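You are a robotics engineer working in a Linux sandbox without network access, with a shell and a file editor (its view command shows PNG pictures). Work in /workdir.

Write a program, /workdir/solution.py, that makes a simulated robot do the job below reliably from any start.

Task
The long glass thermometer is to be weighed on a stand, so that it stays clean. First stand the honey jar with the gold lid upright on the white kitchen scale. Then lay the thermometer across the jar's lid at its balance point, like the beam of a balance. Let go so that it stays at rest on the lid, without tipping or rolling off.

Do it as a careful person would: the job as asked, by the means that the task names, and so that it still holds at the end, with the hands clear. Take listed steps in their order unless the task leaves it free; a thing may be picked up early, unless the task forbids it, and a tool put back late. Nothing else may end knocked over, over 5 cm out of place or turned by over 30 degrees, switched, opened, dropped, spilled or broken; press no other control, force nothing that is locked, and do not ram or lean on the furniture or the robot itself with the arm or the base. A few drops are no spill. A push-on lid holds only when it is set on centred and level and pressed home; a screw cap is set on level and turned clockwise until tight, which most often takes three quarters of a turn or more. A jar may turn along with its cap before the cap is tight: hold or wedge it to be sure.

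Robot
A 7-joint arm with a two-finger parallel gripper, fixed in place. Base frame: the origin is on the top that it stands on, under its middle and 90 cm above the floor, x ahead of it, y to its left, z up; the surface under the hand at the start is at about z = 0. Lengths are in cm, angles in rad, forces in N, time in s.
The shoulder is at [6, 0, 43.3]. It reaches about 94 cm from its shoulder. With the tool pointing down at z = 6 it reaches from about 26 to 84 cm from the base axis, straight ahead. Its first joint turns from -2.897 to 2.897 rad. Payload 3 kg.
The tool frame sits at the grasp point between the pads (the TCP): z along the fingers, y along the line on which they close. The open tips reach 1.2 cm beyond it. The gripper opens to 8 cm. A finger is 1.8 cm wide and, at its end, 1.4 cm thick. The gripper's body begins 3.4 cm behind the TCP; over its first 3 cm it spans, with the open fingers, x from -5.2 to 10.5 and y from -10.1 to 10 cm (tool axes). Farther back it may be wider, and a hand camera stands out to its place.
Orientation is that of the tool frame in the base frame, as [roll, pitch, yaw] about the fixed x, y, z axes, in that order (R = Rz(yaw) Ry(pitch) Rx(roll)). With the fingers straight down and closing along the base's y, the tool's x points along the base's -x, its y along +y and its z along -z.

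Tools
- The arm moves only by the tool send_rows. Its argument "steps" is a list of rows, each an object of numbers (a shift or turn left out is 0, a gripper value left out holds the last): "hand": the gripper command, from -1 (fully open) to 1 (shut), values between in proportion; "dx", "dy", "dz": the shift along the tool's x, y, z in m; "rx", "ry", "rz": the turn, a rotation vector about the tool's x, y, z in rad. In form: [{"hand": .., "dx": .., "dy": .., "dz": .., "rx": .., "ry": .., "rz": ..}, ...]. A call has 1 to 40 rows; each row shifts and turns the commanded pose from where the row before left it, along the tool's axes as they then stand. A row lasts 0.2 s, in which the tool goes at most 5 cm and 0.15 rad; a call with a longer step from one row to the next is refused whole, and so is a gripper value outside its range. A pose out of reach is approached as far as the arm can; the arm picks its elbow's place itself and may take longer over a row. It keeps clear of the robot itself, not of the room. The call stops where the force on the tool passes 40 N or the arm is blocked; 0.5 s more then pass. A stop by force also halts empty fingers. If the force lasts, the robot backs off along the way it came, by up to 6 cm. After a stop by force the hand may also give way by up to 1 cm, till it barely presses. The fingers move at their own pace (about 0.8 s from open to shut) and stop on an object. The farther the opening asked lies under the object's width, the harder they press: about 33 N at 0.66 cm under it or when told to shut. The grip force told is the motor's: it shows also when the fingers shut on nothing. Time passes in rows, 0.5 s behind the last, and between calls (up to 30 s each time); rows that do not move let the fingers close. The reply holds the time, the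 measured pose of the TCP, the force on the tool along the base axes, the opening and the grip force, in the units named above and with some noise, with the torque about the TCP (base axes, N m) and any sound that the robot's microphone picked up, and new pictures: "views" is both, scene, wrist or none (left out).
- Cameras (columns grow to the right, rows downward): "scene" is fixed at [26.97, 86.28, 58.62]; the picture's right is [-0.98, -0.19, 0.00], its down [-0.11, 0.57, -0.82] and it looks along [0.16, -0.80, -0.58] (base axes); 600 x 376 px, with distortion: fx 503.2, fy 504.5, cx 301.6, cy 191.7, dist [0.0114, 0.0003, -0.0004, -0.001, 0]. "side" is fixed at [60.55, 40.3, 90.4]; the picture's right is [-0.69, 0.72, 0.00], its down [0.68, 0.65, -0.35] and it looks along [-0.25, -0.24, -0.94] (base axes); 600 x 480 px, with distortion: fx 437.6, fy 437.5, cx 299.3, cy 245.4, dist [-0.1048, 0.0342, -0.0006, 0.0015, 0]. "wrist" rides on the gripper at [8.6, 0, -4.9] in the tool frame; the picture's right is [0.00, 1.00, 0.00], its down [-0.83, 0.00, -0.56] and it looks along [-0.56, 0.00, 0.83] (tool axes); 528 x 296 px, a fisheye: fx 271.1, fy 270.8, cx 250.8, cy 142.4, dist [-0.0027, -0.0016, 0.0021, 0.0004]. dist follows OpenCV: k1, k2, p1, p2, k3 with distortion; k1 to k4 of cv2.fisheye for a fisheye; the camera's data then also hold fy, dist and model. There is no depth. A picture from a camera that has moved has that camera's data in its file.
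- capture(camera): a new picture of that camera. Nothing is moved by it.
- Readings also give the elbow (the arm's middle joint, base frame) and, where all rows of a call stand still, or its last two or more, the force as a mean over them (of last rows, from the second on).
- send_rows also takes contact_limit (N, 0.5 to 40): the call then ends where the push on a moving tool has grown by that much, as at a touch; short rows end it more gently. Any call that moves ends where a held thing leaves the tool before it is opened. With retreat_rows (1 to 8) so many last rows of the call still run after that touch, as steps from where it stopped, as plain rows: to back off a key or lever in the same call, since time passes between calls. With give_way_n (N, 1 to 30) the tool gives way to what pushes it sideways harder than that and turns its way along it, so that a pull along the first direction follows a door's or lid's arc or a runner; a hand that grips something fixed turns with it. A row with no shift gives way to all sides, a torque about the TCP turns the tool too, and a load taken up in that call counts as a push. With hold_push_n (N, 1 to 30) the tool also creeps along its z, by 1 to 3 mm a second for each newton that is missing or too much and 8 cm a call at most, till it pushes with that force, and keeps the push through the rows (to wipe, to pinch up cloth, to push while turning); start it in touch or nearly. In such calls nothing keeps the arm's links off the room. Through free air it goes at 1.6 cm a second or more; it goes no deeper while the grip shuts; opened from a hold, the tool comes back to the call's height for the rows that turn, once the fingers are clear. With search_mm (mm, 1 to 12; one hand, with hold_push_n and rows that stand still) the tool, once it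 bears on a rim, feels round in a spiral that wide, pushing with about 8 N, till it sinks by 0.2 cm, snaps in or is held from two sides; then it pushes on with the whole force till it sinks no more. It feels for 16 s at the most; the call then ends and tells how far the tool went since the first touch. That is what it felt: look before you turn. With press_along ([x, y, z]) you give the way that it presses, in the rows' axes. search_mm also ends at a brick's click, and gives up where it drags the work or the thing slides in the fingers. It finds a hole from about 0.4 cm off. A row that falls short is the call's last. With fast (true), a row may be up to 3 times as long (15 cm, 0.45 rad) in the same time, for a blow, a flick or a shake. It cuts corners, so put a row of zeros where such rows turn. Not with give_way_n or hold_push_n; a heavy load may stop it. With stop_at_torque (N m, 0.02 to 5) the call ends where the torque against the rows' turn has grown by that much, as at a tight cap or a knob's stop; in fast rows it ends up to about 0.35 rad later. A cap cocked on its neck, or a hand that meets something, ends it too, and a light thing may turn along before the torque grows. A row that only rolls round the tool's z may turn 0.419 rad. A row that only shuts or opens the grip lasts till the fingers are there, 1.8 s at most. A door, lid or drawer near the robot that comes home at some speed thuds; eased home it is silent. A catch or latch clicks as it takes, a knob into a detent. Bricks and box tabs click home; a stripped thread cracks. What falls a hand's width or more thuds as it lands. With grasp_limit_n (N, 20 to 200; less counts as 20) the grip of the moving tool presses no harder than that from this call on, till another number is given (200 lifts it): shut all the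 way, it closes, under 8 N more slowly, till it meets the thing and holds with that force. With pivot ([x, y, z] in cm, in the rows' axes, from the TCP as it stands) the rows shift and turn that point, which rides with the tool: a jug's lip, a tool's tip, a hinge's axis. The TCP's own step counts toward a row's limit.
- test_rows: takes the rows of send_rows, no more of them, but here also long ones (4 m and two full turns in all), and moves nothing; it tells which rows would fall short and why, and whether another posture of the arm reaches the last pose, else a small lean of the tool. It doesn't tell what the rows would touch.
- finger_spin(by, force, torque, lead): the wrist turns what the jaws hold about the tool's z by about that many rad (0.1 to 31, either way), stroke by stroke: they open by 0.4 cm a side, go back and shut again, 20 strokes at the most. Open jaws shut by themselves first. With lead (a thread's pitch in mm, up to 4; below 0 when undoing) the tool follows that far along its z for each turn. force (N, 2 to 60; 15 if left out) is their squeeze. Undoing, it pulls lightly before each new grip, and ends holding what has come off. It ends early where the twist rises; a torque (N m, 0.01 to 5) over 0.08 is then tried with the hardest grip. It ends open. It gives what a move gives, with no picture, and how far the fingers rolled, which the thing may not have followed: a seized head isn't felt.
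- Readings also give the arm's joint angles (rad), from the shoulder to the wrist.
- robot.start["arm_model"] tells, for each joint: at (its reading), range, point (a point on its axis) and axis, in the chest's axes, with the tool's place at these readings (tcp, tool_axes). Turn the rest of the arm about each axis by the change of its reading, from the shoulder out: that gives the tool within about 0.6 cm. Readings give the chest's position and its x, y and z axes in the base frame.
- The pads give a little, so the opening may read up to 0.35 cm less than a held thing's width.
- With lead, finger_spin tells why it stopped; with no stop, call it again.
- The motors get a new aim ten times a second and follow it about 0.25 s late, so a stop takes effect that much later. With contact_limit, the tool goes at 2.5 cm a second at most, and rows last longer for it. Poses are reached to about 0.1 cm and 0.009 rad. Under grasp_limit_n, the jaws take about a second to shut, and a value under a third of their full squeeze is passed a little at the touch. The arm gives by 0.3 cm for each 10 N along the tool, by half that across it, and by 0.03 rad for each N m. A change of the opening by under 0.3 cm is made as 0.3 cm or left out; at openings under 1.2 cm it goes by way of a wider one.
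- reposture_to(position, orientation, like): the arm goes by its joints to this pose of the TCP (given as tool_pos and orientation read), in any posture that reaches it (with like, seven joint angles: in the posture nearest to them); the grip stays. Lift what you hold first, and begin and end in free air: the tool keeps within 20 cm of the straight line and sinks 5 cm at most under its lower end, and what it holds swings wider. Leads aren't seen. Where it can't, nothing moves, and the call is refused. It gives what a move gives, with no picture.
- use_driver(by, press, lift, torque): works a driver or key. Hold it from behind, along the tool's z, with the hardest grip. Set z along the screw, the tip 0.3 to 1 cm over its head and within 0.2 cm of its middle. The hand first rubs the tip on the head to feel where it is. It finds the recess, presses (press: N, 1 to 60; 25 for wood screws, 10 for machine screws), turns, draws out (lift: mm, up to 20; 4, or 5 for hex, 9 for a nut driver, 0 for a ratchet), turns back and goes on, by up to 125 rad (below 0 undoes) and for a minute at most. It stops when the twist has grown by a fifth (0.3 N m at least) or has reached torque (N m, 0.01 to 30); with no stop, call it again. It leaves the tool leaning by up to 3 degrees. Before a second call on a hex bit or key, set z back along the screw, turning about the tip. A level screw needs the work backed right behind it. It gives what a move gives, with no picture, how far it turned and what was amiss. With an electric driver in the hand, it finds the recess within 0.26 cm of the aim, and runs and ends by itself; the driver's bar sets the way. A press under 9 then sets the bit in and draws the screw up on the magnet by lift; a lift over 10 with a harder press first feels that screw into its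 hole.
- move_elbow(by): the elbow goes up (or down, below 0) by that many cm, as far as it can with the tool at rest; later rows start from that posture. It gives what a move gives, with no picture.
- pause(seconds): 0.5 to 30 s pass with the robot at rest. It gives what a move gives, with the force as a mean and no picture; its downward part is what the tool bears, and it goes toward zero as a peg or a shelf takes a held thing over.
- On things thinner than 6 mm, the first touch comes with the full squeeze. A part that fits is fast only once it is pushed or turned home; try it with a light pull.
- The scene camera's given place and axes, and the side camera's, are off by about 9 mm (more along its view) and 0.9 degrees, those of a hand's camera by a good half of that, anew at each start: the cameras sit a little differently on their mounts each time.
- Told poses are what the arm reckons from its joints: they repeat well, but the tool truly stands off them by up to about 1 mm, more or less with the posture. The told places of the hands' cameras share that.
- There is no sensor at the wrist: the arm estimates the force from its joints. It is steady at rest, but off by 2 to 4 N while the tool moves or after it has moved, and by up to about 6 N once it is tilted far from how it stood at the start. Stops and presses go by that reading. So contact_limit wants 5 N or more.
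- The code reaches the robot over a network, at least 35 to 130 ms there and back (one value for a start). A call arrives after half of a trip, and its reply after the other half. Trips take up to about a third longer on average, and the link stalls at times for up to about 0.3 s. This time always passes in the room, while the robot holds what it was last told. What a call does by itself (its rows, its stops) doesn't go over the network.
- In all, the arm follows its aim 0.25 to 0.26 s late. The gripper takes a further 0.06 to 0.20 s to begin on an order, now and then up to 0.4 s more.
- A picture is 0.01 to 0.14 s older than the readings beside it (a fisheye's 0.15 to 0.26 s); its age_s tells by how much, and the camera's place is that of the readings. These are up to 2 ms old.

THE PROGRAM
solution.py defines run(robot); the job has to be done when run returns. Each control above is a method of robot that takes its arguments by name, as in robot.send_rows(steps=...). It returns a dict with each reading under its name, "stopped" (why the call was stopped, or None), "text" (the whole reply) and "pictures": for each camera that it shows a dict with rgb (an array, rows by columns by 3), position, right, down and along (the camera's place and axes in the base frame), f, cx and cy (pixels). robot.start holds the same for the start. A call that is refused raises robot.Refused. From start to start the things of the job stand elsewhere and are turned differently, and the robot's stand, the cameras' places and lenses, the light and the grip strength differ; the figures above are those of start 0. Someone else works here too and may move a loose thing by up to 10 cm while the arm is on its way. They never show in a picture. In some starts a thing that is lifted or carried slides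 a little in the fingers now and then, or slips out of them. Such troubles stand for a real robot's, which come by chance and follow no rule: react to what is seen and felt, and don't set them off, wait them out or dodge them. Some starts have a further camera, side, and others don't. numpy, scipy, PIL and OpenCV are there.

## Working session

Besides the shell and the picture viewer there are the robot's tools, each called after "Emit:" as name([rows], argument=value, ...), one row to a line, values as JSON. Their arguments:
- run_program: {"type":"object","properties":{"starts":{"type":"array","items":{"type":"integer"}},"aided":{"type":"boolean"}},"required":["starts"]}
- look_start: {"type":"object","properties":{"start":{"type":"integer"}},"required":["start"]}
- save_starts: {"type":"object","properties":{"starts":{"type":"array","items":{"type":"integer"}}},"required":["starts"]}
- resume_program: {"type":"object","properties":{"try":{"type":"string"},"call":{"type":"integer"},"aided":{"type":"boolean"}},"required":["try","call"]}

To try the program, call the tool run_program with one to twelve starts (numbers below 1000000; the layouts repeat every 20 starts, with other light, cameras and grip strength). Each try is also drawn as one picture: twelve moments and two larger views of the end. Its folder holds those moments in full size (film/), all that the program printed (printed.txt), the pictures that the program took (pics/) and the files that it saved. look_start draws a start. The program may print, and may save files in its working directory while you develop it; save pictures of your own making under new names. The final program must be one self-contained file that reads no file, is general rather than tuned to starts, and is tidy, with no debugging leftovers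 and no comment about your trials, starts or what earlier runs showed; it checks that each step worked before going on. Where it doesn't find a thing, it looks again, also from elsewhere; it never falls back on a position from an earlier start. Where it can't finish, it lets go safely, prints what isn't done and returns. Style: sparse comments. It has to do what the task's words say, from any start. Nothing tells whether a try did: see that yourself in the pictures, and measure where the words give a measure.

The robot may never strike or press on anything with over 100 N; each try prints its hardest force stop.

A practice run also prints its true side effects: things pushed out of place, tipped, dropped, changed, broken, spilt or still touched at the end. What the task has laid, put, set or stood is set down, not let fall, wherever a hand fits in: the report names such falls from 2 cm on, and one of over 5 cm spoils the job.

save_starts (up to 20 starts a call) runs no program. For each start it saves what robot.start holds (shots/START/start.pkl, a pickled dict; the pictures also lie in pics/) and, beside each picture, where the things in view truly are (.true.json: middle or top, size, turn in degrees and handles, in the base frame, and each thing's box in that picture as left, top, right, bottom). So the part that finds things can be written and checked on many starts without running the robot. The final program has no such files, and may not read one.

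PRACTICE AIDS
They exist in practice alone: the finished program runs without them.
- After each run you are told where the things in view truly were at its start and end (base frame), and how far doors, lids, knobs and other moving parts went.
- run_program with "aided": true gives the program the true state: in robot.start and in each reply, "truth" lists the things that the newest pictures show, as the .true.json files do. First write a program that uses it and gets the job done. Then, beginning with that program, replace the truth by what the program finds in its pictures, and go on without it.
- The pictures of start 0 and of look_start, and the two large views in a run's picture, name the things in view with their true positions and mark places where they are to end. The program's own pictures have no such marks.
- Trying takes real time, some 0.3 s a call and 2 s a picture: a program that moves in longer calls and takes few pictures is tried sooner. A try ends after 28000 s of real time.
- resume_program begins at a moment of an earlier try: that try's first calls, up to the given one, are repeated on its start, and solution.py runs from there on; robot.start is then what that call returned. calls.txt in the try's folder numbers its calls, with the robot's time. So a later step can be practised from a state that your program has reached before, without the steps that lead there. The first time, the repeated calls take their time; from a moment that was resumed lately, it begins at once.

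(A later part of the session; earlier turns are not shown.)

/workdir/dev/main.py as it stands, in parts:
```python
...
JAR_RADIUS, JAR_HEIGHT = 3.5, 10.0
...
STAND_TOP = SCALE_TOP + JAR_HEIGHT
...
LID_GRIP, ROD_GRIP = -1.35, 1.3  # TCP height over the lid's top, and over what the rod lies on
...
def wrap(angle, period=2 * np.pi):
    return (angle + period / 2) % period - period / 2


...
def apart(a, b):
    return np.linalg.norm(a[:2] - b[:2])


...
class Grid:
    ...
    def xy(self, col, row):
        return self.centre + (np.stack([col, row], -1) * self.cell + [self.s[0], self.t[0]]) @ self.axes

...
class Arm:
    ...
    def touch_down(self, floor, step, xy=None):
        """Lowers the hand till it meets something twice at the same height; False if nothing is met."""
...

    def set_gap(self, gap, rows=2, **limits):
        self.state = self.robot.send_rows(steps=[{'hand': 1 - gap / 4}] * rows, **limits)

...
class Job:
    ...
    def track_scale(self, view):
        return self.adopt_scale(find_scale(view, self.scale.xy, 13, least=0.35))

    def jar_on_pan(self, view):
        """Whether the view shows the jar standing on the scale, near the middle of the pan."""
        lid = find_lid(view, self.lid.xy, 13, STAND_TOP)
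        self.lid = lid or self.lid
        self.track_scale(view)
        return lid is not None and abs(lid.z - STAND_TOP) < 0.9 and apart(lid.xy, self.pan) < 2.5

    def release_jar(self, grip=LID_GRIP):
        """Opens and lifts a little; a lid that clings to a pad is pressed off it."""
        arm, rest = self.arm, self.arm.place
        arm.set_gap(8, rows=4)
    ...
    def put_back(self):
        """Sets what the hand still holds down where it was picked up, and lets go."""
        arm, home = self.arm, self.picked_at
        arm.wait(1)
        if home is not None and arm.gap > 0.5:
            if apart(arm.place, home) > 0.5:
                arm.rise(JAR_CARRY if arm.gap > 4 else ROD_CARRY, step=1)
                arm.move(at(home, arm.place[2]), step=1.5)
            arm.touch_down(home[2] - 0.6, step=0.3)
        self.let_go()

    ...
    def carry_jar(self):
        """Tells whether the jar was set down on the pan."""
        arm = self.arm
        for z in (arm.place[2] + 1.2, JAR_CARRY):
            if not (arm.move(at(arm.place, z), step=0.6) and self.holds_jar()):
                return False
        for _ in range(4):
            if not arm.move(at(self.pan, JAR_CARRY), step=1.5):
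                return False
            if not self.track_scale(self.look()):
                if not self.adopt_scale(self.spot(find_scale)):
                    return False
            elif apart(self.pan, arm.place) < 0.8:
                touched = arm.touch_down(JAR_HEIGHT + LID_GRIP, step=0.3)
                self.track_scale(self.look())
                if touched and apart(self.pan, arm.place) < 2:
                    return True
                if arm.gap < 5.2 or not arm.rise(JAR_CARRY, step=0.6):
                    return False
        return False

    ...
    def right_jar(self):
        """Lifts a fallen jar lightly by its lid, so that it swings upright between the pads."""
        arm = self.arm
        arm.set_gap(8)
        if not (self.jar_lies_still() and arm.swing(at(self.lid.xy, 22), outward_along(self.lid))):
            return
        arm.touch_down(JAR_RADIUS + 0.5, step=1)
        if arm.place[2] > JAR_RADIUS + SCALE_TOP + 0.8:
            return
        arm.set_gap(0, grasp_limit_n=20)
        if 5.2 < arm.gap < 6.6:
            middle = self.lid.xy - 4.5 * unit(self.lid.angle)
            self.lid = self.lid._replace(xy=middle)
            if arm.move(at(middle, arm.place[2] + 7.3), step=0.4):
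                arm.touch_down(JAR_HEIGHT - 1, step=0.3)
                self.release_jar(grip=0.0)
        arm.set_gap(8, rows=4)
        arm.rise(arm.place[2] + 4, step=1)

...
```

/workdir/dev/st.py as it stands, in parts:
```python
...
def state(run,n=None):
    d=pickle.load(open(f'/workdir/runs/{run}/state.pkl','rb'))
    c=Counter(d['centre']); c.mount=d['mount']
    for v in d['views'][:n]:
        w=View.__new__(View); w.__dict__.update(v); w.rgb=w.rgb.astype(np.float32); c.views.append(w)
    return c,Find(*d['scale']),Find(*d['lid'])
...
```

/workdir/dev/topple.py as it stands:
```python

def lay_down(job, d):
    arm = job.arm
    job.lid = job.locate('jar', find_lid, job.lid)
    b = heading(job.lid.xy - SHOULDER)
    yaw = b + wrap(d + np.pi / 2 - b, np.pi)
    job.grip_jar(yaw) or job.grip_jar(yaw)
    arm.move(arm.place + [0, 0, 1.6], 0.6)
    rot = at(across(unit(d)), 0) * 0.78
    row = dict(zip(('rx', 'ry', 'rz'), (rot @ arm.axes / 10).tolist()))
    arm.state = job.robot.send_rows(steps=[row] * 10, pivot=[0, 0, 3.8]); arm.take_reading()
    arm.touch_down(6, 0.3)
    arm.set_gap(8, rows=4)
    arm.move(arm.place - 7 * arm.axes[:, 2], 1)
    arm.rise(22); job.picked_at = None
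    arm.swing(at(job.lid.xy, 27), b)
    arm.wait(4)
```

Emit:
run_program(starts=[67,71,73,76,78])

```text
start 67: the program ran to its end; ended at 231 s after 122 calls; force stops 0; side effects: none; picture: runs/031_start67/film.png
truly, at the start (base frame, cm): honey jar middle [65.3, 47.7, 4.8], turned 113.0 degrees; kitchen scale pan top [36.6, 27.0, 1.8], turned -135.0 degrees; lab thermometer middle [56.6, 22.4, 0.6], turned 37.0 degrees; lid middle [65.3, 47.7, 9.3], turned 113.0 degrees; kitchen scale middle [35.3, 28.3, 0.9], turned -135.0 degrees; kitchen scale tare button middle [25.4, 30.5, 1.9], slid to -0.0 (shut 0.0, open 0.2); stock pot lid middle [42.1, -23.7, 27.9], turned -127.0 degrees; stock pot middle [42.1, -23.7, 16.1], turned -127.0 degrees; kettle lid middle [81.3, 12.4, 21.5], turned to -0.0 degrees (shut 0.0, open 82.0); kettle switch middle [73.8, 20.4, 3.8], turned to 0.0 degrees (shut 0.0, open 14.0); induction plate heat dial middle [22.5, -15.4, 3.7], turned to 210.0 degrees (shut 210.0, open 0.0); kettle middle [78.6, 11.7, 11.4], turned -165.0 degrees
truly, at the end (base frame, cm): honey jar middle [36.6, 26.8, 6.6], turned 111.0 degrees; lab thermometer middle [36.1, 26.3, 12.3], turned 37.0 degrees; lid middle [36.6, 26.8, 11.1], turned 111.0 degrees; kitchen scale tare button middle [25.4, 30.5, 1.9], slid to -0.0 (shut 0.0, open 0.2); kitchen scale middle [35.3, 28.3, 0.9], turned -135.0 degrees
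truly, parts that move: kitchen scale tare button slides from 0 (shut) to 2 (open) mm: -0 at the start, -0 to -0 on the way, -0 at the end; kettle lid turns from 0 (shut) to 82 (open) degrees: -0 at the start, -0 to -0 on the way, -0 at the end; kettle switch turns from 0 (shut) to 14 (open) degrees: 0 at the start, 0 to 0 on the way, 0 at the end; induction plate heat dial turns from 210 (shut) to 0 (open) degrees: 210 at the start, 210 to 210 on the way, 210 at the end; narrow top drawer slides from 0 (shut) to 420 (open) mm: 0 at the start, 0 to 0 on the way, 0 at the end
CORRUPT grip_jar [7.9 1.4]
  26.3 swing([73.2, 49.44, 23.0] 0.63) -> False p[53.5, 38.2, 27.03] F[1.7, -1.6, 0.6] gap 8.0 q[0.7, 0.4, -0.1, 2.0, 0.0, 0.8, 0.0] 
  26.3 grip_jar(0.63) -> False
CORRUPT carry_jar [8.6 5. ]
  62.2 carry_jar() -> False
CORRUPT carry_rod [3.6 3.7]
 191.7 rod_on_lid() -> <0.57 37.34,27.62 37d z12.35>
 230.8 rod_on_lid() -> <0.55 36.09,26.45 37d z12.35>
Done: the jar stands on the scale and the thermometer rests on its lid.
clock 230.8 views 12

start 71: the program ran to its end; ended at 198 s after 95 calls; force stops 0; side effects: none; picture: runs/031_start71/film.png
truly, at the start (base frame, cm): honey jar middle [57.9, 51.1, 4.8], turned -157.0 degrees; kitchen scale pan top [33.1, 23.5, 1.8], turned -135.0 degrees; lab thermometer middle [59.1, 23.5, 0.6], turned -128.0 degrees; lid middle [57.9, 51.1, 9.3], turned -157.0 degrees; kettle lid middle [77.8, 8.8, 21.5], turned to -0.0 degrees (shut 0.0, open 82.0); kitchen scale middle [31.8, 24.8, 0.9], turned -135.0 degrees; kettle switch middle [70.2, 16.9, 3.8], turned to 0.0 degrees (shut 0.0, open 14.0); kettle middle [75.1, 8.2, 11.4], turned -165.0 degrees; kitchen scale tare button middle [21.8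, 26.9, 1.9], slid to -0.0 (shut 0.0, open 0.2); stock pot lid middle [38.5, -27.2, 27.9], turned -127.0 degrees
truly, at the end (base frame, cm): honey jar middle [32.9, 23.3, 6.6], turned -157.0 degrees; kitchen scale pan top [33.1, 23.5, 1.8], turned -135.0 degrees; lab thermometer middle [31.8, 24.5, 12.3], turned -128.0 degrees; lid middle [32.9, 23.3, 11.1], turned -157.0 degrees; kitchen scale middle [31.8, 24.8, 0.9], turned -135.0 degrees; kitchen scale tare button middle [21.8, 26.9, 1.9], slid to -0.0 (shut 0.0, open 0.2); kettle lid middle [77.8, 8.8, 21.5], turned to -0.0 degrees (shut 0.0, open 82.0); kettle switch middle [70.2, 16.9, 3.8], turned to 0.0 degrees (shut 0.0, open 14.0); kettle middle [75.1, 8.2, 11.4], turned -165.0 degrees; stock pot lid middle [38.5, -27.2, 27.9], turned -127.0 degrees
truly, parts that move: kettle lid turns from 0 (shut) to 82 (open) degrees: -0 at the start, -0 to -0 on the way, -0 at the end; kettle switch turns from 0 (shut) to 14 (open) degrees: 0 at the start, 0 to 0 on the way, 0 at the end; kitchen scale tare button slides from 0 (shut) to 2 (open) mm: -0 at the start, -0 to -0 on the way, -0 at the end; narrow top drawer slides from 0 (shut) to 420 (open) mm: 0 at the start, 0 to 0 on the way, 0 at the end
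CORRUPT grip_jar [ 5.2 -5.4]
  33.7 grip_jar(0.72) -> False
CORRUPT carry_jar [1.7 5.9]
 132.7 rod_stayed(. <0.74 59.15,23.27 232d z0.55> [58.64, 22.78]) -> False
 132.7 new_doubt(.) -> True
 132.7 grip_rod([58.72, 22.72] True) -> False
CORRUPT carry_rod [-8.2  3.1]
 197.6 rod_on_lid() -> <0.47 31.97,24.19 232d z12.35>
Done: the jar stands on the scale and the thermometer rests on its lid.
clock 197.6 views 13

start 73: the program ran to its end; ended at 247 s after 118 calls; force stops 1, the hardest at 40 N; side effects: none; picture: runs/031_start73/film.png
truly, at the start (base frame, cm): honey jar middle [55.6, 47.1, 4.8], turned 103.0 degrees; kitchen scale pan top [33.1, 23.5, 1.8], turned -135.0 degrees; lab thermometer middle [55.7, 17.8, 0.6], turned -116.0 degrees; lid middle [55.6, 47.1, 9.3], turned 103.0 degrees; kitchen scale middle [31.8, 24.8, 0.9], turned -135.0 degrees; kitchen scale tare button middle [21.8, 26.9, 1.9], slid to -0.0 (shut 0.0, open 0.2); kettle lid middle [77.8, 8.8, 21.5], turned to -0.0 degrees (shut 0.0, open 82.0); kettle switch middle [70.2, 16.9, 3.8], turned to 0.0 degrees (shut 0.0, open 14.0)
truly, at the end (base frame, cm): honey jar middle [33.1, 23.6, 6.6], turned 104.0 degrees; kitchen scale pan top [33.1, 23.5, 1.8], turned -135.0 degrees; lab thermometer middle [33.2, 24.2, 12.3], turned -116.0 degrees; lid middle [33.1, 23.6, 11.1], turned 104.0 degrees; kitchen scale middle [31.8, 24.8, 0.9], turned -135.0 degrees; kitchen scale tare button middle [21.8, 26.9, 1.9], slid to -0.0 (shut 0.0, open 0.2); kettle lid middle [77.8, 8.8, 21.5], turned to -0.0 degrees (shut 0.0, open 82.0); kettle switch middle [70.2, 16.9, 3.8], turned to 0.0 degrees (shut 0.0, open 14.0); stock pot lid middle [38.5, -27.2, 27.9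], turned -127.0 degrees; kettle middle [75.1, 8.2, 11.4], turned -165.0 degrees
truly, parts that move: kitchen scale tare button slides from 0 (shut) to 2 (open) mm: -0 at the start, -0 to -0 on the way, -0 at the end; kettle lid turns from 0 (shut) to 82 (open) degrees: -0 at the start, -0 to -0 on the way, -0 at the end; kettle switch turns from 0 (shut) to 14 (open) degrees: 0 at the start, 0 to 0 on the way, 0 at the end; narrow top drawer slides from 0 (shut) to 420 (open) mm: 0 at the start, 0 to 0 on the way, 0 at the end
CORRUPT grip_jar [4.3 1.9]
  32.3 grip_jar(0.71) -> False
CORRUPT carry_jar [5.9 3.2]
  62.1 carry_jar() -> False
CORRUPT carry_rod [0.5 8.7]
 159.9 carry_rod([0.09, 1.7]) -> False
 247.0 rod_on_lid() -> <0.55 33.10,24.14 244d z12.35>
Done: the jar stands on the scale and the thermometer rests on its lid.
clock 247.0 views 14

start 76: the program ran to its end; ended at 201 s after 104 calls; force stops 0; side effects: none; picture: runs/031_start76/film.png
truly, at the start (base frame, cm): honey jar middle [59.5, 44.8, 4.8], turned 113.0 degrees; kitchen scale pan top [36.6, 27.0, 1.8], turned -135.0 degrees; lab thermometer middle [57.6, 19.6, 0.6], turned 51.0 degrees; lid middle [59.5, 44.8, 9.3], turned 113.0 degrees; kitchen scale middle [35.4, 28.3, 0.9], turned -135.0 degrees; kitchen scale tare button middle [25.4, 30.5, 1.9], slid to -0.0 (shut 0.0, open 0.2); narrow top drawer middle [36.1, 20.5, -15.2], slid to 0.0 (shut 0.0, open 42.0); kettle switch middle [73.8, 20.4, 3.8], turned to 0.0 degrees (shut 0.0, open 14.0)
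truly, at the end (base frame, cm): honey jar middle [36.8, 26.9, 6.6], turned 113.0 degrees; kitchen scale pan top [36.6, 27.0, 1.8], turned -135.0 degrees; lab thermometer middle [36.5, 26.3, 12.3], turned 51.0 degrees; lid middle [36.8, 26.9, 11.1], turned 113.0 degrees; kitchen scale tare button middle [25.4, 30.5, 1.9], slid to -0.0 (shut 0.0, open 0.2); kitchen scale middle [35.4, 28.3, 0.9], turned -135.0 degrees
truly, parts that move: kitchen scale tare button slides from 0 (shut) to 2 (open) mm: -0 at the start, -0 to -0 on the way, -0 at the end; narrow top drawer slides from 0 (shut) to 420 (open) mm: 0 at the start, 0 to 0 on the way, 0 at the end; kettle switch turns from 0 (shut) to 14 (open) degrees: 0 at the start, 0 to 0 on the way, 0 at the end; kettle lid turns from 0 (shut) to 82 (open) degrees: -0 at the start, -0 to -0 on the way, -0 at the end; induction plate heat dial turns from 210 (shut) to 0 (open) degrees: 210 at the start, 210 to 210 on the way, 210 at the end
CORRUPT grip_jar [-0.2  9.1]
  37.4 grip_jar(0.64) -> False
CORRUPT carry_jar [ 4.5 -8.8]
CORRUPT carry_rod [-1.2 -5.2]
 162.9 rod_on_lid() -> <0.64 35.77,24.25 51d z12.35>
 201.4 rod_on_lid() -> <0.63 36.47,26.38 51d z12.35>
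Done: the jar stands on the scale and the thermometer rests on its lid.
clock 201.4 views 13

start 78: the program ran to its end; ended at 231 s after 106 calls; force stops 0; side effects: none; picture: runs/031_start78/film.png
truly, at the start (base frame, cm): honey jar middle [57.3, 43.5, 4.8], turned -167.0 degrees; kitchen scale pan top [33.1, 23.5, 1.8], turned -135.0 degrees; lab thermometer middle [58.3, 25.0, 0.6], turned -127.0 degrees; lid middle [57.3, 43.5, 9.3], turned -167.0 degrees; kettle lid middle [77.8, 8.8, 21.5], turned to -0.0 degrees (shut 0.0, open 82.0); kitchen scale middle [31.8, 24.7, 0.9], turned -135.0 degrees; kettle switch middle [70.2, 16.8, 3.8], turned to 0.0 degrees (shut 0.0, open 14.0); kettle middle [75.1, 8.1, 11.4], turned -165.0 degrees; kitchen scale tare button middle [21.8, 26.9, 1.9], slid to -0.0 (shut 0.0, open 0.2)
truly, at the end (base frame, cm): honey jar middle [33.2, 23.6, 6.6], turned -166.0 degrees; kitchen scale pan top [33.1, 23.5, 1.8], turned -135.0 degrees; lab thermometer middle [33.5, 24.4, 12.3], turned -127.0 degrees; lid middle [33.2, 23.6, 11.1], turned -166.0 degrees; kitchen scale middle [31.8, 24.7, 0.9], turned -135.0 degrees; kitchen scale tare button middle [21.8, 26.9, 1.9], slid to -0.0 (shut 0.0, open 0.2); kettle lid middle [77.8, 8.8, 21.5], turned to -0.0 degrees (shut 0.0, open 82.0); kettle switch middle [70.2, 16.8, 3.8], turned to 0.0 degrees (shut 0.0, open 14.0); stock pot lid middle [38.5, -27.2, 27.9], turned -127.0 degrees; kettle middle [75.1, 8.1, 11.4], turned -165.0 degrees
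truly, parts that move: kettle lid turns from 0 (shut) to 82 (open) degrees: -0 at the start, -0 to -0 on the way, -0 at the end; kettle switch turns from 0 (shut) to 14 (open) degrees: 0 at the start, 0 to 0 on the way, 0 at the end; kitchen scale tare button slides from 0 (shut) to 2 (open) mm: -0 at the start, -0 to -0 on the way, -0 at the end; narrow top drawer slides from 0 (shut) to 420 (open) mm: 0 at the start, 0 to 0 on the way, 0 at the end; induction plate heat dial turns from 210 (shut) to 0 (open) degrees: 210 at the start, 210 to 210 on the way, 210 at the end
CORRUPT grip_jar [-4.3 -2. ]
  32.2 grip_jar(0.65) -> False
CORRUPT carry_jar [3.9 4.1]
CORRUPT carry_rod [-2.3 -6. ]
 143.2 carry_rod([-0.61, -1.59]) -> False
 231.3 rod_on_lid() -> <0.52 33.37,24.24 232d z12.35>
Done: the jar stands on the scale and the thermometer rests on its lid.
clock 231.3 views 13
```

```bash
cd /workdir/runs; f(){ awk -v a=$2 -v b=$3 '$1>=a && $1<=b' $1/trace.txt | grep -v "set_gap\|touch_down" | cut -c1-190 | sed 's/ q\[[^]]*\]//'; }; grep -n "40 N\|passed its" 031_start73/trace.txt | cut -c1-220; f 031_start73 140 162; echo; f 031_start71 190 200; echo; f 031_start78 132 144; echo; f 031_start67 54 63
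```

```text
83: 105.2 move([33.1, 23.66, 8.65] 0.30) -> False p[33.08, 23.67, 10.6] F[-0.7, -0.7, -2.9] gap 5.96 q[0.7, 0.4, 0.0, 2.8, -0.0, -0.0, 0.0] stopped in row 11: the force on the tool passed its limit at 40 N (the
 143.9 move([55.37, 17.35, 8.5] 1.50) -> True p[55.39, 17.39, 8.53] F[0.0, 0.1, 1.3] gap 2.96 
 144.8 find_rod([55.68, 17.98] 12) -> <0.51 55.75,18.14 244d z0.55>
 149.5 move([55.37, 17.35, 1.3] 0.50) -> True p[55.35, 17.36, 1.32] F[0.3, 0.6, 1.9] gap 2.96 
 150.4 rod_stayed(. <0.76 55.68,17.98 244d z0.55> [55.37, 17.35]) -> True
 152.4 grip_rod([55.37, 17.35] True) -> True
 153.6 move([55.37, 17.35, 2.8] 0.50) -> True p[55.37, 17.33, 2.8] F[-0.5, 0.5, -1.1] gap 1.0 
 155.6 move([55.37, 17.35, 16.6] 2) -> True p[55.39, 17.34, 16.62] F[-0.3, 0.4, -1.6] gap 1.0 
 158.9 move([33.44, 34.34, 16.6]) -> True p[33.37, 34.32, 16.61] F[1.5, -1.0, -1.4] gap 1.0 
 159.9 find_lid([33.35, 32.64] 13 11.80) -> None
 159.9 find_scale([32.24, 33.64] 13) -> <0.38 31.75,24.87 135d z1.80>
 159.9 jar_on_pan(.) -> False
 159.9 carry_rod([0.09, 1.7]) -> False

 191.1 swing([40.77, 16.23, 32.0] 2.41) -> True p[40.79, 16.22, 32.01] F[1.9, -0.9, -0.2] gap 3.98 
 192.1 find_lid([32.93, 23.21] 13 11.80) -> <0.60 32.35,23.68 0d z10.25>
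 192.1 find_scale([31.94, 24.71] 13) -> <0.84 31.94,24.57 135d z1.80>
 192.1 jar_on_pan(.) -> False
 192.1 find_rod([32.35, 23.68] 5 11.80) -> <0.47 31.97,24.19 232d z12.35>
 197.6 find_rod([32.35, 23.68] 5 11.80) -> <0.47 31.97,24.19 232d z12.35>
 197.6 rod_on_lid() -> <0.47 31.97,24.19 232d z12.35>

 133.6 grip_rod([57.82, 24.48] True) -> True
 134.9 move([57.76, 24.52, 2.8] 0.50) -> True p[57.8, 24.47, 2.85] F[-1.0, -0.9, -1.1] gap 0.99 
 136.9 move([57.76, 24.52, 16.6] 2) -> True p[57.78, 24.46, 16.63] F[-0.5, 0.3, 0.6] gap 0.99 
 142.2 move([30.08, 16.1, 16.6]) -> True p[30.0, 15.99, 16.62] F[-0.3, -0.1, -0.8] gap 0.99 
 143.2 find_lid([30.69, 17.69] 13 11.80) -> None
 143.2 find_scale([29.44, 18.68] 13) -> <0.76 31.74,24.80 135d z1.80>
 143.2 jar_on_pan(.) -> False
 143.2 carry_rod([-0.61, -1.59]) -> False

  54.4 find_lid([65.24, 47.9, 9.79] 2 11.14) -> <1.00 65.30,47.92 0d z11.05>
  54.4 holds_jar() -> True
  56.2 move([65.24, 47.9, 13.15]) -> True p[65.21, 47.91, 13.17] F[1.8, -0.2, -5.7] gap 5.82 
  57.2 find_lid([65.24, 47.9, 13.15] 2 14.50) -> <0.95 65.27,47.91 0d z14.41>
  57.2 holds_jar() -> True
  61.2 move([45.29, 32.08, 13.15]) -> True p[45.19, 32.04, 13.17] F[2.4, -0.5, -5.5] gap 5.82 
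  62.2 find_scale([44.02, 33.35] 13) -> None
  62.2 find_scale([41.18, 21.67, 0.0] 45) -> None
  62.2 find_scale([47.17, 25.91, 0.0] 45) -> None
  62.2 spot(.) -> None
  62.2 carry_jar() -> False
```

```bash
cd /workdir/runs; sed -n 78,92p 031_start73/trace.txt | cut -c1-330; grep -h "touch_down(8.65" 02[2-9]*/trace.txt 03*/trace.txt | cut -c1-125
```

```text
  95.4 move([55.43, 47.38, 13.15]) -> True p[55.39, 47.34, 13.09] F[-0.4, 0.8, -6.0] gap 5.96 q[0.8, 0.8, -0.0, 1.6, 0.0, 0.7, 0.1] 
  96.4 find_lid([55.43, 47.38, 13.15] 2 14.50) -> <1.00 55.31,47.44 0d z14.32>
  96.4 holds_jar() -> True
 101.4 move([33.1, 23.66, 13.15]) -> True p[33.11, 23.73, 13.12] F[-0.6, 0.6, -5.9] gap 5.96 q[0.7, 0.3, 0.0, 2.8, 0.0, 0.1, 0.0] 
 102.4 find_scale([31.83, 24.93] 13) -> <0.51 31.96,25.21 136d z1.80>
 105.2 move([33.1, 23.66, 8.65] 0.30) -> False p[33.08, 23.67, 10.6] F[-0.7, -0.7, -2.9] gap 5.96 q[0.7, 0.4, 0.0, 2.8, -0.0, -0.0, 0.0] stopped in row 11: the force on the tool passed its limit at 40 N (the
 106.2 move([33.1, 23.66, 8.65] 0.30) -> False p[33.06, 23.66, 10.63] F[-0.7, -0.5, -4.5] gap 5.96 q[0.7, 0.4, 0.0, 2.8, -0.0, -0.0, 0.0] stopped in row 2: the force on the tool changed by as much as was aske
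 106.2 touch_down(8.65) -> True p[33.06, 23.66, 10.63] F[-0.7, -0.5, -4.5] gap 5.96 q[0.7, 0.4, 0.0, 2.8, -0.0, -0.0, 0.0] stopped in row 2: the force on the tool changed by as much as was aske
 107.2 find_scale([31.96, 25.21] 13) -> <0.54 31.71,24.83 135d z1.80>
 107.2 carry_jar() -> True
 109.0 set_gap(8) -> None p[33.1, 23.7, 10.6] F[-0.8, -0.9, 1.0] gap 7.96 q[0.7, 0.4, 0.0, 2.8, -0.0, -0.0, 0.0] 
 110.0 find_lid([33.06, 23.66, 10.63] 3 11.98) -> <0.98 33.03,23.75 0d z11.81>
 111.2 move([33.06, 23.66, 11.83]) -> True p[33.15, 23.71, 11.78] F[0.0, -0.4, -1.5] gap 7.96 q[0.7, 0.3, 0.0, 2.8, -0.0, 0.0, 0.0] 
 112.2 find_lid([33.06, 23.66, 10.63] 3 11.98) -> <1.00 33.01,23.76 0d z11.84>
 112.2 release_jar() -> None
  50.5 touch_down(8.65) -> True p[33.08, 23.48, 10.6] F[-1.2, -0.7, -5.7] gap 5.83 q[0.7, 0.4, 0.0, 2.8, -0.0, -0.0, 0.1] sto
  51.5 touch_down(8.65) -> True p[32.74, 23.49, 10.5] F[-0.7, 0.5, -5.1] gap 5.93 q[0.7, 0.4, 0.0, 2.8, 0.0, -0.0, 0.1] stopp
  50.4 touch_down(8.65) -> True p[33.21, 23.51, 10.59] F[0.2, -1.9, -2.2] gap 5.94 q[0.7, 0.4, -0.0, 2.8, -0.0, -0.0, 0.1] st
  49.6 touch_down(8.65) -> True p[33.47, 23.63, 10.57] F[0.0, -0.1, -5.0] gap 5.94 q[0.7, 0.4, -0.0, 2.8, 0.0, -0.0, 0.1] sto
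  49.5 touch_down(8.65) -> True p[33.15, 23.34, 10.7] F[-6.8, -7.3, 24.8] gap 5.84 q[0.7, 0.4, -0.0, 2.8, 0.0, 0.0, 0.1] stop
  50.3 touch_down(8.65) -> True p[33.06, 23.43, 10.64] F[1.6, 1.5, -5.7] gap 5.95 q[0.7, 0.4, -0.0, 2.8, 0.0, -0.0, 0.0] stop
  52.5 touch_down(8.65) -> True p[32.96, 23.54, 10.48] F[-2.6, -1.0, -1.0] gap 5.93 q[0.7, 0.4, 0.0, 2.8, 0.0, -0.0, -0.0] st
  49.1 touch_down(8.65) -> True p[32.84, 23.33, 10.64] F[0.1, 0.0, -5.2] gap 5.93 q[0.7, 0.4, 0.0, 2.8, 0.0, -0.0, 0.1] stopp
  49.8 touch_down(8.65) -> True p[33.46, 23.56, 10.64] F[1.2, 0.1, -6.0] gap 5.8 q[0.7, 0.4, -0.0, 2.8, 0.0, 0.0, -0.0] stopp
  50.1 touch_down(8.65) -> True p[36.77, 27.06, 10.47] F[0.5, 0.4, -6.5] gap 5.81 q[0.7, 0.4, -0.0, 2.6, 0.0, 0.1, 0.1] stopp
  55.8 touch_down(8.65) -> True p[33.08, 23.59, 10.67] F[-0.5, -0.5, -4.6] gap 5.87 q[0.7, 0.4, -0.0, 2.8, -0.0, -0.0, 0.1] s
  47.3 touch_down(8.65) -> True p[32.93, 23.46, 10.5] F[-0.6, -1.8, -2.9] gap 5.92 q[0.7, 0.4, -0.0, 2.8, -0.0, -0.0, 0.0] st
 219.8 touch_down(8.65) -> True p[33.18, 23.48, 10.59] F[0.6, -2.2, -6.2] gap 5.81 q[0.7, 0.4, 0.0, 2.8, 0.0, -0.0, 0.1] stop
  48.5 touch_down(8.65) -> True p[32.97, 23.54, 10.7] F[0.3, 1.6, -4.5] gap 5.82 q[0.7, 0.4, -0.0, 2.8, -0.0, -0.0, 0.1] stop
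  51.3 touch_down(8.65) -> True p[33.58, 23.39, 10.56] F[2.9, -0.2, -4.3] gap 5.89 q[0.7, 0.4, -0.0, 2.8, 0.0, 0.0, 0.1] stop
  52.7 touch_down(8.65) -> True p[33.12, 23.75, 10.48] F[0.6, -1.5, -3.9] gap 5.9 q[0.7, 0.4, -0.0, 2.8, 0.0, -0.0, -0.0] sto
  49.3 touch_down(8.65) -> True p[33.23, 23.45, 10.6] F[0.1, 0.0, -4.0] gap 5.87 q[0.7, 0.4, 0.0, 2.8, -0.0, -0.0, 0.1] stopp
  49.6 touch_down(8.65) -> True p[32.88, 23.46, 10.63] F[-1.3, 2.1, -4.8] gap 5.96 q[0.7, 0.4, 0.0, 2.8, 0.0, -0.0, 0.1] stop
  51.1 touch_down(8.65) -> True p[33.56, 23.39, 10.54] F[0.7, -0.4, -3.1] gap 5.94 q[0.7, 0.4, -0.0, 2.8, -0.0, 0.0, 0.0] sto
 119.5 touch_down(8.65) -> True p[36.59, 26.88, 10.45] F[2.8, 0.0, -2.6] gap 5.82 q[0.7, 0.4, -0.0, 2.6, 0.0, 0.1, 0.0] stopp
  78.0 touch_down(8.65) -> True p[32.93, 23.28, 10.47] F[0.8, -0.2, -7.2] gap 5.92 q[0.7, 0.4, -0.0, 2.8, 0.0, -0.0, -0.0] st
 106.2 touch_down(8.65) -> True p[33.06, 23.66, 10.63] F[-0.7, -0.5, -4.5] gap 5.96 q[0.7, 0.4, 0.0, 2.8, -0.0, -0.0, 0.0] st
  80.6 touch_down(8.65) -> True p[36.89, 26.99, 10.54] F[0.6, 0.1, -4.3] gap 5.81 q[0.7, 0.4, -0.0, 2.6, 0.0, 0.1, 0.0] stopp
  80.7 touch_down(8.65) -> True p[33.15, 23.6, 10.65] F[-0.4, 0.5, -5.5] gap 5.86 q[0.7, 0.4, -0.0, 2.8, 0.0, -0.0, 0.1] stop
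```

```bash
cd /workdir/dev && python - <<'E'
s=open('main.py').read()
def rep(a,b):
    global s
    assert s.count(a)==1,a
    s=s.replace(a,b)
rep('''    def set_gap(self, gap''','''    def set_down(self, expected):
        """Lowers a held thing, slowly over the last part, and tells whether it came to rest."""
        early = self.place[2] > expected + 1 and self.touch_down(expected + 0.8, step=0.4)
        return early or self.touch_down(expected - 1.8, step=0.1)

    def set_gap(self, gap''')
rep("arm.touch_down(home[2] - 0.6, step=0.3)","arm.set_down(home[2])")
rep("arm.touch_down(JAR_HEIGHT + LID_GRIP, step=0.3)","arm.set_down(STAND_TOP + LID_GRIP)")
rep("arm.touch_down(JAR_HEIGHT - 1, step=0.3)","arm.set_down(JAR_HEIGHT + 0.5)")
rep('''        self.lid = lid or self.lid
        self.track_scale(view)
        return lid is not None and abs(lid.z - STAND_TOP) < 0.9 and apart(lid.xy, self.pan) < 2.5
''','''        self.track_scale(view)
        stands = lid is not None and abs(lid.z - STAND_TOP) < 0.9 and apart(lid.xy, self.pan) < 2.5
        if stands:
            self.lid = lid
        return stands
''')
open('main.py','w').write(s)
E
cat > topple_run.py <<'E'

_work = Job.work
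def _topple_work(self):
    survey = self.survey
    def s():
        survey()
        rng = np.random.default_rng(int(abs(self.lid.xy[0]) * 1e4))
        d = rng.uniform(-np.pi, np.pi)
        if abs(wrap(d - 2.36)) < 0.9: d += np.pi
        lay_down(self, d); print('TOPPLE', round(np.degrees(d)), self.arm.state['clock'])
    self.survey = s
    _work(self)
Job.work = _topple_work
E
sed -i 's/at(across(unit(d)), 0) \* 0.78/at(across(unit(d)), 0) * 0.85/' topple.py
cat main.py trace.py topple.py topple_run.py > ../solution.py
```

```text
(no output)
```

Emit:
run_program(starts=[80,82,87,89,92])

```text
start 80: the program ran to its end; ended at 197 s after 101 calls; force stops 0; side effects: none; picture: runs/032_start80/film.png
truly, at the start (base frame, cm): honey jar middle [56.0, 43.6, 4.8], turned 49.0 degrees; kitchen scale pan top [33.1, 23.5, 1.8], turned -135.0 degrees; lab thermometer middle [56.9, 23.6, 0.6], turned -145.0 degrees; lid middle [56.0, 43.6, 9.3], turned 49.0 degrees; stock pot lid middle [38.5, -27.2, 27.9], turned -127.0 degrees; kettle lid middle [77.8, 8.8, 21.5], turned to -0.0 degrees (shut 0.0, open 82.0); stock pot middle [38.5, -27.2, 16.1], turned -127.0 degrees; kettle middle [75.1, 8.1, 11.4], turned -165.0 degrees; kettle switch middle [70.2, 16.8, 3.8], turned to 0.0 degrees (shut 0.0, open 14.0); induction plate middle [37.1, -25.8, 3.3], turned -135.0 degrees; induction plate plug middle [74.3, -27.6, 22.0], turned -135.0 degrees; kitchen scale middle [31.8, 24.7, 0.9], turned -135.0 degrees; induction plate cord middle [69.0, -27.2, 5.4]; kettle base middle [78.1, 9.0, 1.2], turned -165.0 degrees; induction plate heat dial middle [19.0, -19.0, 3.7], turned to 210.0 degrees (shut 210.0, open 0.0)
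truly, at the end (base frame, cm): honey jar middle [33.2, 23.7, 6.6], turned 2.0 degrees; kitchen scale pan top [33.1, 23.5, 1.8], turned -135.0 degrees; lab thermometer middle [33.7, 24.2, 12.3], turned -146.0 degrees; lid middle [33.2, 23.7, 11.1], turned 2.0 degrees; kitchen scale middle [31.8, 24.7, 0.9], turned -135.0 degrees; kitchen scale tare button middle [21.8, 26.9, 1.9], slid to -0.0 (shut 0.0, open 0.2); kettle lid middle [77.8, 8.8, 21.5], turned to -0.0 degrees (shut 0.0, open 82.0); kettle switch middle [70.2, 16.8, 3.8], turned to 0.0 degrees (shut 0.0, open 14.0); stock pot lid middle [38.5, -27.2, 27.9], turned -127.0 degrees; kettle middle [75.1, 8.1, 11.4], turned -165.0 degrees
truly, parts that move: kettle lid turns from 0 (shut) to 82 (open) degrees: -0 at the start, -0 to -0 on the way, -0 at the end; kettle switch turns from 0 (shut) to 14 (open) degrees: 0 at the start, 0 to 0 on the way, 0 at the end; induction plate heat dial turns from 210 (shut) to 0 (open) degrees: 210 at the start, 210 to 210 on the way, 210 at the end; kitchen scale tare button slides from 0 (shut) to 2 (open) mm: -0 at the start, -0 to -0 on the way, -0 at the end; narrow top drawer slides from 0 (shut) to 420 (open) mm: 0 at the start, 0 to 0 on the way, 0 at the end
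TOPPLE -101 53.8
  64.5 jar_lies_still() -> True
 196.7 rod_on_lid() -> <0.55 33.67,24.12 214d z12.35>
Done: the jar stands on the scale and the thermometer rests on its lid.
clock 196.7 views 9

start 82: the program ran to its end; ended at 189 s after 96 calls; force stops 0; side effects: none; picture: runs/032_start82/film.png
truly, at the start (base frame, cm): honey jar middle [53.7, 37.8, 4.8], turned 118.0 degrees; kitchen scale pan top [33.1, 23.5, 1.8], turned -135.0 degrees; lab thermometer middle [58.5, 23.1, 0.6], turned 69.0 degrees; lid middle [53.7, 37.8, 9.3], turned 118.0 degrees; kitchen scale middle [31.8, 24.8, 0.9], turned -135.0 degrees; kitchen scale tare button middle [21.8, 26.9, 1.9], slid to -0.0 (shut 0.0, open 0.2)
truly, at the end (base frame, cm): honey jar middle [33.4, 23.7, 6.6], turned 112.0 degrees; kitchen scale pan top [33.1, 23.5, 1.8], turned -135.0 degrees; lab thermometer middle [33.0, 23.0, 12.3], turned 68.0 degrees; lid middle [33.4, 23.7, 11.1], turned 112.0 degrees; kitchen scale middle [31.8, 24.8, 0.9], turned -135.0 degrees; kitchen scale tare button middle [21.8, 26.9, 1.9], slid to -0.0 (shut 0.0, open 0.2); kettle lid middle [77.8, 8.8, 21.5], turned to -0.0 degrees (shut 0.0, open 82.0); kettle switch middle [70.2, 16.9, 3.8], turned to 0.0 degrees (shut 0.0, open 14.0); stock pot lid middle [38.5, -27.2, 27.9], turned -127.0 degrees; kettle middle [75.1, 8.2, 11.4], turned -165.0 degrees
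truly, parts that move: kitchen scale tare button slides from 0 (shut) to 2 (open) mm: -0 at the start, -0 to -0 on the way, -0 at the end; kettle lid turns from 0 (shut) to 82 (open) degrees: -0 at the start, -0 to -0 on the way, -0 at the end; kettle switch turns from 0 (shut) to 14 (open) degrees: 0 at the start, 0 to 0 on the way, 0 at the end
TOPPLE 54 54.7
 130.6 rod_stayed(. <0.75 58.53,23.26 69d z0.55> [58.8, 23.91]) -> False
 130.6 new_doubt(.) -> True
 130.6 grip_rod([58.79, 23.91] True) -> False
 189.1 rod_on_lid() -> <0.56 33.07,23.03 68d z12.35>
Done: the jar stands on the scale and the thermometer rests on its lid.
clock 189.1 views 10

start 87: the program ran to its end; ended at 226 s after 147 calls; force stops 0; side effects: none; picture: runs/032_start87/film.png
truly, at the start (base frame, cm): honey jar middle [65.3, 47.7, 4.8], turned 113.0 degrees; kitchen scale pan top [36.6, 27.0, 1.8], turned -135.0 degrees; lab thermometer middle [56.6, 22.4, 0.6], turned 37.0 degrees; lid middle [65.3, 47.7, 9.3], turned 113.0 degrees; kitchen scale tare button middle [25.4, 30.5, 1.9], slid to -0.0 (shut 0.0, open 0.2); kitchen scale middle [35.4, 28.3, 0.9], turned -135.0 degrees
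truly, at the end (base frame, cm): honey jar middle [71.9, 48.3, 4.8], turned -42.0 degrees; kitchen scale pan top [36.6, 27.0, 1.8], turned -135.0 degrees; lab thermometer middle [56.6, 22.4, 0.6], turned 37.0 degrees; lid middle [71.9, 48.3, 9.3], turned -40.0 degrees; kitchen scale tare button middle [25.4, 30.5, 1.9], slid to -0.0 (shut 0.0, open 0.2); kitchen scale middle [35.4, 28.3, 0.9], turned -135.0 degrees
truly, parts that move: kitchen scale tare button slides from 0 (shut) to 2 (open) mm: -0 at the start, -0 to -0 on the way, -0 at the end; kettle lid turns from 0 (shut) to 82 (open) degrees: -0 at the start, -0 to -0 on the way, -0 at the end; kettle switch turns from 0 (shut) to 14 (open) degrees: 0 at the start, 0 to 0 on the way, 0 at the end; narrow top drawer slides from 0 (shut) to 420 (open) mm: 0 at the start, 0 to 0 on the way, 0 at the end
TOPPLE -80 54.3
  62.5 swing([73.73, 45.76, 27.0] 0.56 -0.35) -> False p[67.02, 49.26, 26.99] F[-1.7, 1.8, 0.1] gap 7.99 q[0.9, 1.2, -0.3, 0.7, -0.0, 1.4, -1.3] 
  64.8 jar_lies_still() -> True
 100.3 swing([72.06, 48.54, 23.0] 0.59) -> False p[58.12, 38.17, 27.04] F[-1.4, 1.1, -1.4] gap 7.99 q[1.1, 0.5, -0.5, 1.8, 0.3, 0.9, -0.2] 
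 100.3 grip_jar(0.59) -> False
 112.6 swing([72.62, 48.89, 23.0] 0.59) -> False p[49.28, 32.42, 26.99] F[-2.8, 2.5, 0.4] gap 7.99 q[0.7, 0.2, -0.1, 2.3, 0.0, 0.7, 0.0] 
 112.6 grip_jar(0.59) -> False
 127.2 swing([72.04, 48.6, 23.0] 0.59) -> False p[59.48, 35.1, 27.0] F[-1.7, -1.5, -0.1] gap 7.99 q[0.5, 0.5, 0.0, 1.9, -0.0, 0.8, -0.2] 
 127.2 grip_jar(0.59) -> False
 141.4 swing([71.96, 48.66, 23.0] 1.29) -> False p[60.87, 29.93, 27.0] F[-0.3, 0.4, -1.3] gap 7.99 q[0.5, 0.4, 0.0, 1.9, -0.0, 0.8, -0.5] 
 141.4 grip_jar(1.29) -> False
 156.8 swing([72.06, 48.92, 23.0] -0.10) -> False p[63.67, 28.47, 26.98] F[-2.1, 1.9, 0.2] gap 7.99 q[0.4, 0.5, 0.0, 1.8, -0.0, 0.8, -0.7] 
 156.8 grip_jar(-0.10) -> False
 172.3 swing([71.98, 48.74, 23.0] 0.60) -> False p[63.69, 28.54, 26.96] F[-2.5, -0.2, 1.1] gap 7.99 q[0.4, 0.5, 0.0, 1.8, -0.0, 0.8, -0.7] 
 172.3 grip_jar(0.60) -> False
 187.9 swing([72.1, 48.98, 23.0] 2.00) -> False p[63.61, 28.55, 27.01] F[-0.3, -0.2, -0.5] gap 7.99 q[0.5, 0.5, 0.0, 1.8, -0.0, 0.8, -0.7] 
 187.9 grip_jar(2.00) -> False
 203.5 swing([71.99, 48.76, 23.0] 0.60) -> False p[63.65, 28.47, 26.98] F[-0.5, 0.7, 1.5] gap 7.99 q[0.4, 0.5, 0.0, 1.8, -0.0, 0.8, -0.7] 
 203.5 grip_jar(0.60) -> False
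 219.1 swing([72.04, 48.88, 23.0] 0.60) -> False p[63.69, 28.54, 27.01] F[-1.3, 0.1, 1.1] gap 7.99 q[0.4, 0.5, 0.0, 1.8, -0.0, 0.8, -0.7] 
 219.1 grip_jar(0.60) -> False
Not done (the jar could not be set on the pan): the jar is not on the scale and the thermometer is not balanced on the lid.
clock 226.5 views 30

start 89: the program ran to its end; ended at 238 s after 114 calls; force stops 0; side effects: none; picture: runs/032_start89/film.png
truly, at the start (base frame, cm): honey jar middle [54.9, 40.2, 4.8], turned -142.0 degrees; kitchen scale pan top [33.1, 23.5, 1.8], turned -135.0 degrees; lab thermometer middle [60.0, 18.7, 0.6], turned -130.0 degrees; lid middle [54.9, 40.2, 9.3], turned -142.0 degrees; kitchen scale middle [31.8, 24.8, 0.9], turned -135.0 degrees; kitchen scale tare button middle [21.8, 26.9, 1.9], slid to -0.0 (shut 0.0, open 0.2); narrow top drawer middle [32.5, 17.0, -15.2], slid to 0.0 (shut 0.0, open 42.0); kettle switch middle [70.2, 16.9, 3.8], turned to 0.0 degrees (shut 0.0, open 14.0)
truly, at the end (base frame, cm): honey jar middle [33.6, 23.7, 6.6], turned -151.0 degrees; kitchen scale pan top [33.1, 23.5, 1.8], turned -135.0 degrees; lab thermometer middle [34.1, 24.4, 12.3], turned -130.0 degrees; lid middle [33.6, 23.7, 11.1], turned -151.0 degrees; kitchen scale middle [31.8, 24.8, 0.9], turned -135.0 degrees; kitchen scale tare button middle [21.8, 26.9, 1.9], slid to -0.0 (shut 0.0, open 0.2); kettle lid middle [77.8, 8.8, 21.5], turned to -0.0 degrees (shut 0.0, open 82.0); kettle switch middle [70.2, 16.9, 3.8], turned to 0.0 degrees (shut 0.0, open 14.0); stock pot lid middle [38.5, -27.2, 27.9], turned -127.0 degrees; kettle middle [75.1, 8.2, 11.4], turned -165.0 degrees
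truly, parts that move: kitchen scale tare button slides from 0 (shut) to 2 (open) mm: -0 at the start, -0 to -0 on the way, -0 at the end; narrow top drawer slides from 0 (shut) to 420 (open) mm: 0 at the start, 0 to 0 on the way, 0 at the end; kettle switch turns from 0 (shut) to 14 (open) degrees: 0 at the start, 0 to 0 on the way, 0 at the end; kettle lid turns from 0 (shut) to 82 (open) degrees: -0 at the start, -0 to -0 on the way, -0 at the end
TOPPLE 74 53.0
 142.6 pull_rod_clear([57.3, 15.62] arr arr) -> None
 174.4 rod_stayed(. <0.75 58.53,21.35 230d z0.55> [58.04, 20.85]) -> False
 174.4 new_doubt(.) -> True
 174.4 grip_rod([58.08, 20.82] True) -> False
 237.6 rod_on_lid() -> <0.56 34.03,24.31 230d z12.35>
Done: the jar stands on the scale and the thermometer rests on its lid.
clock 237.6 views 13

start 92: the program ran to its end; ended at 246 s after 120 calls; force stops 0; side effects: none; picture: runs/032_start92/film.png
truly, at the start (base frame, cm): honey jar middle [52.5, 47.2, 4.8], turned 137.0 degrees; kitchen scale pan top [36.6, 27.0, 1.8], turned -135.0 degrees; lab thermometer middle [63.1, 19.9, 0.6], turned -133.0 degrees; lid middle [52.5, 47.2, 9.3], turned 137.0 degrees; kitchen scale tare button middle [25.4, 30.5, 1.9], slid to -0.0 (shut 0.0, open 0.2); kitchen scale middle [35.3, 28.3, 0.9], turned -135.0 degrees
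truly, at the end (base frame, cm): honey jar middle [36.6, 27.1, 6.6], turned -45.0 degrees; kitchen scale pan top [36.6, 27.0, 1.8], turned -135.0 degrees; lab thermometer middle [37.1, 27.7, 12.3], turned -133.0 degrees; lid middle [36.6, 27.1, 11.1], turned -43.0 degrees; kitchen scale tare button middle [25.4, 30.5, 1.9], slid to -0.0 (shut 0.0, open 0.2); kitchen scale middle [35.3, 28.3, 0.9], turned -135.0 degrees
truly, parts that move: kitchen scale tare button slides from 0 (shut) to 2 (open) mm: -0 at the start, -0 to -0 on the way, -0 at the end; kettle lid turns from 0 (shut) to 82 (open) degrees: -0 at the start, -0 to -0 on the way, -0 at the end; kettle switch turns from 0 (shut) to 14 (open) degrees: 0 at the start, 0 to 0 on the way, 0 at the end; narrow top drawer slides from 0 (shut) to 420 (open) mm: 0 at the start, 0 to 0 on the way, 0 at the end; narrow middle drawer slides from 0 (shut) to 420 (open) mm: 0 at the start, 0 to 0 on the way, 0 at the end
TOPPLE 311 54.7
  65.3 jar_lies_still() -> True
 181.2 pull_rod_clear([57.84, 14.25] arr arr) -> None
 245.6 rod_on_lid() -> <0.59 36.89,27.62 227d z12.35>
Done: the jar stands on the scale and the thermometer rests on its lid.
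clock 245.6 views 12
```

```bash
cd /workdir/runs; awk '$1>=58 && $1<=101' 032_start87/trace.txt | grep -v "set_gap\|touch_down\|find_scale" | cut -c1-150; grep -h "set_down\|touch_down(8.65" 032*/trace.txt | cut -c1-100
```

```text
  61.5 swing([67.03, 49.24, 27.0] 2.06 -0.35) -> True p[67.03, 49.25, 26.96] F[-1.6, 1.7, 0.2] gap 7.99 q[0.9, 1.2, -0.3, 0.7, -0.0, 1.4, -1.3] 
  62.5 find_lid([70.02, 43.58] 14) -> None
  62.5 find_lying_lid([70.02, 43.58] 14) -> <0.22 68.29,42.38 240d z3.50>
  62.5 swing([73.73, 45.76, 27.0] 0.56 -0.35) -> False p[67.02, 49.26, 26.99] F[-1.7, 1.8, 0.1] gap 7.99 q[0.9, 1.2, -0.3, 0.7, -0.0, 1.4, -1.3] 
  63.8 swing([65.31, 48.05, 27.0] 2.06 -0.35) -> True p[65.27, 48.02, 27.05] F[1.4, 1.4, -1.1] gap 7.99 q[0.8, 1.0, -0.1, 1.0, -0.2, 1.3, -1.2] 
  64.8 find_lid([68.29, 42.38] 14) -> None
  64.8 find_lying_lid([68.29, 42.38] 14) -> <0.23 68.37,42.51 240d z3.50>
  64.8 jar_lies_still() -> True
  66.8 swing([68.37, 42.51, 22.0] 1.05) -> True p[68.34, 42.51, 21.97] F[-0.4, 0.2, 1.0] gap 7.99 q[0.4, 0.9, 0.2, 1.2, -0.2, 1.0, -0.3] 
  74.6 move([68.37, 42.51, 4.0] 1) -> True p[68.37, 42.53, 4.04] F[0.9, 0.9, 0.8] gap 7.99 q[0.5, 1.3, 0.2, 1.0, -0.3, 0.8, -0.3] 
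  82.2 move([70.62, 46.41, 11.3]) -> True p[70.58, 46.32, 11.18] F[-0.6, 1.7, -5.0] gap 5.81 q[0.5, 1.4, 0.2, 0.7, -0.2, 1.1, -0.4] 
  85.2 move([70.62, 46.41, 8.7] 0.10) -> False p[70.55, 46.27, 10.52] F[-0.1, 0.4, -3.6] gap 5.81 q[0.5, 1.4, 0.2, 0.6, -0.2, 1.1, -0.4] stopped in ro
  86.1 move([70.62, 46.41, 8.7] 0.10) -> False p[70.58, 46.28, 10.53] F[-0.6, 0.0, -3.5] gap 5.81 q[0.5, 1.4, 0.2, 0.6, -0.2, 1.1, -0.4] stopped in ro
  89.6 find_lid([70.58, 46.28, 10.53] 3 10.53) -> <0.98 71.84,48.49 0d z10.10>
  90.7 move([70.58, 46.28, 11.73]) -> True p[70.51, 46.3, 11.64] F[0.5, -0.6, -0.5] gap 7.99 q[0.5, 1.4, 0.2, 0.7, -0.2, 1.1, -0.4] 
  91.7 find_lid([70.58, 46.28, 10.53] 3 10.53) -> <1.00 71.78,48.42 0d z10.02>
  91.7 release_jar() -> None
  94.4 move([70.58, 46.28, 15.73] 1) -> True p[70.58, 46.32, 15.75] F[-0.7, 0.5, -1.5] gap 7.99 q[0.5, 1.2, 0.2, 0.8, -0.2, 1.1, -0.4] 
  94.4 right_jar() -> None
  95.6 move([70.58, 46.28, 22.0] 3.00) -> True p[70.52, 46.31, 21.82] F[1.0, -0.2, 0.0] gap 7.99 q[0.5, 1.1, 0.2, 0.8, -0.2, 1.2, -0.4] 
  97.9 swing([58.08, 38.17, 27.0] 0.58) -> True p[58.1, 38.15, 27.06] F[-1.4, 1.7, -1.3] gap 7.99 q[1.1, 0.5, -0.5, 1.8, 0.3, 0.9, -0.2] 
  98.9 find_lid([70.62, 46.41] 14) -> <0.93 72.06,48.54 0d z9.72>
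  98.9 locate(. . <0.23 70.62,46.41 240d z3.50>) -> <0.93 72.06,48.54 0d z9.72>
  98.9 find_lid([72.06, 48.54] 13 11.80) -> <0.93 72.06,48.54 0d z9.73>
  98.9 jar_on_pan(.) -> False
 100.3 swing([72.06, 48.54, 23.0] 0.59) -> False p[58.12, 38.17, 27.04] F[-1.4, 1.1, -1.4] gap 7.99 q[1.1, 0.5, -0.5, 1.8, 0.3, 0.9, -0.2] 
 100.3 grip_jar(0.59) -> False
 127.6 touch_down(8.65) -> True p[33.11, 23.57, 10.55] F[0.3, -0.1, -5.2] gap 5.92 q[0.7, 0.4, 0.0, 
  87.5 touch_down(8.65) -> True p[33.44, 23.65, 10.55] F[1.8, -0.6, -7.0] gap 5.8 q[0.7, 0.4, 0.0, 2
  83.9 touch_down(8.65) -> True p[33.52, 23.77, 10.64] F[-0.6, 0.9, -4.7] gap 5.92 q[0.7, 0.4, 0.0, 
 127.4 touch_down(8.65) -> True p[36.7, 27.15, 10.67] F[0.5, -1.7, -3.9] gap 5.85 q[0.7, 0.4, 0.0, 2
```

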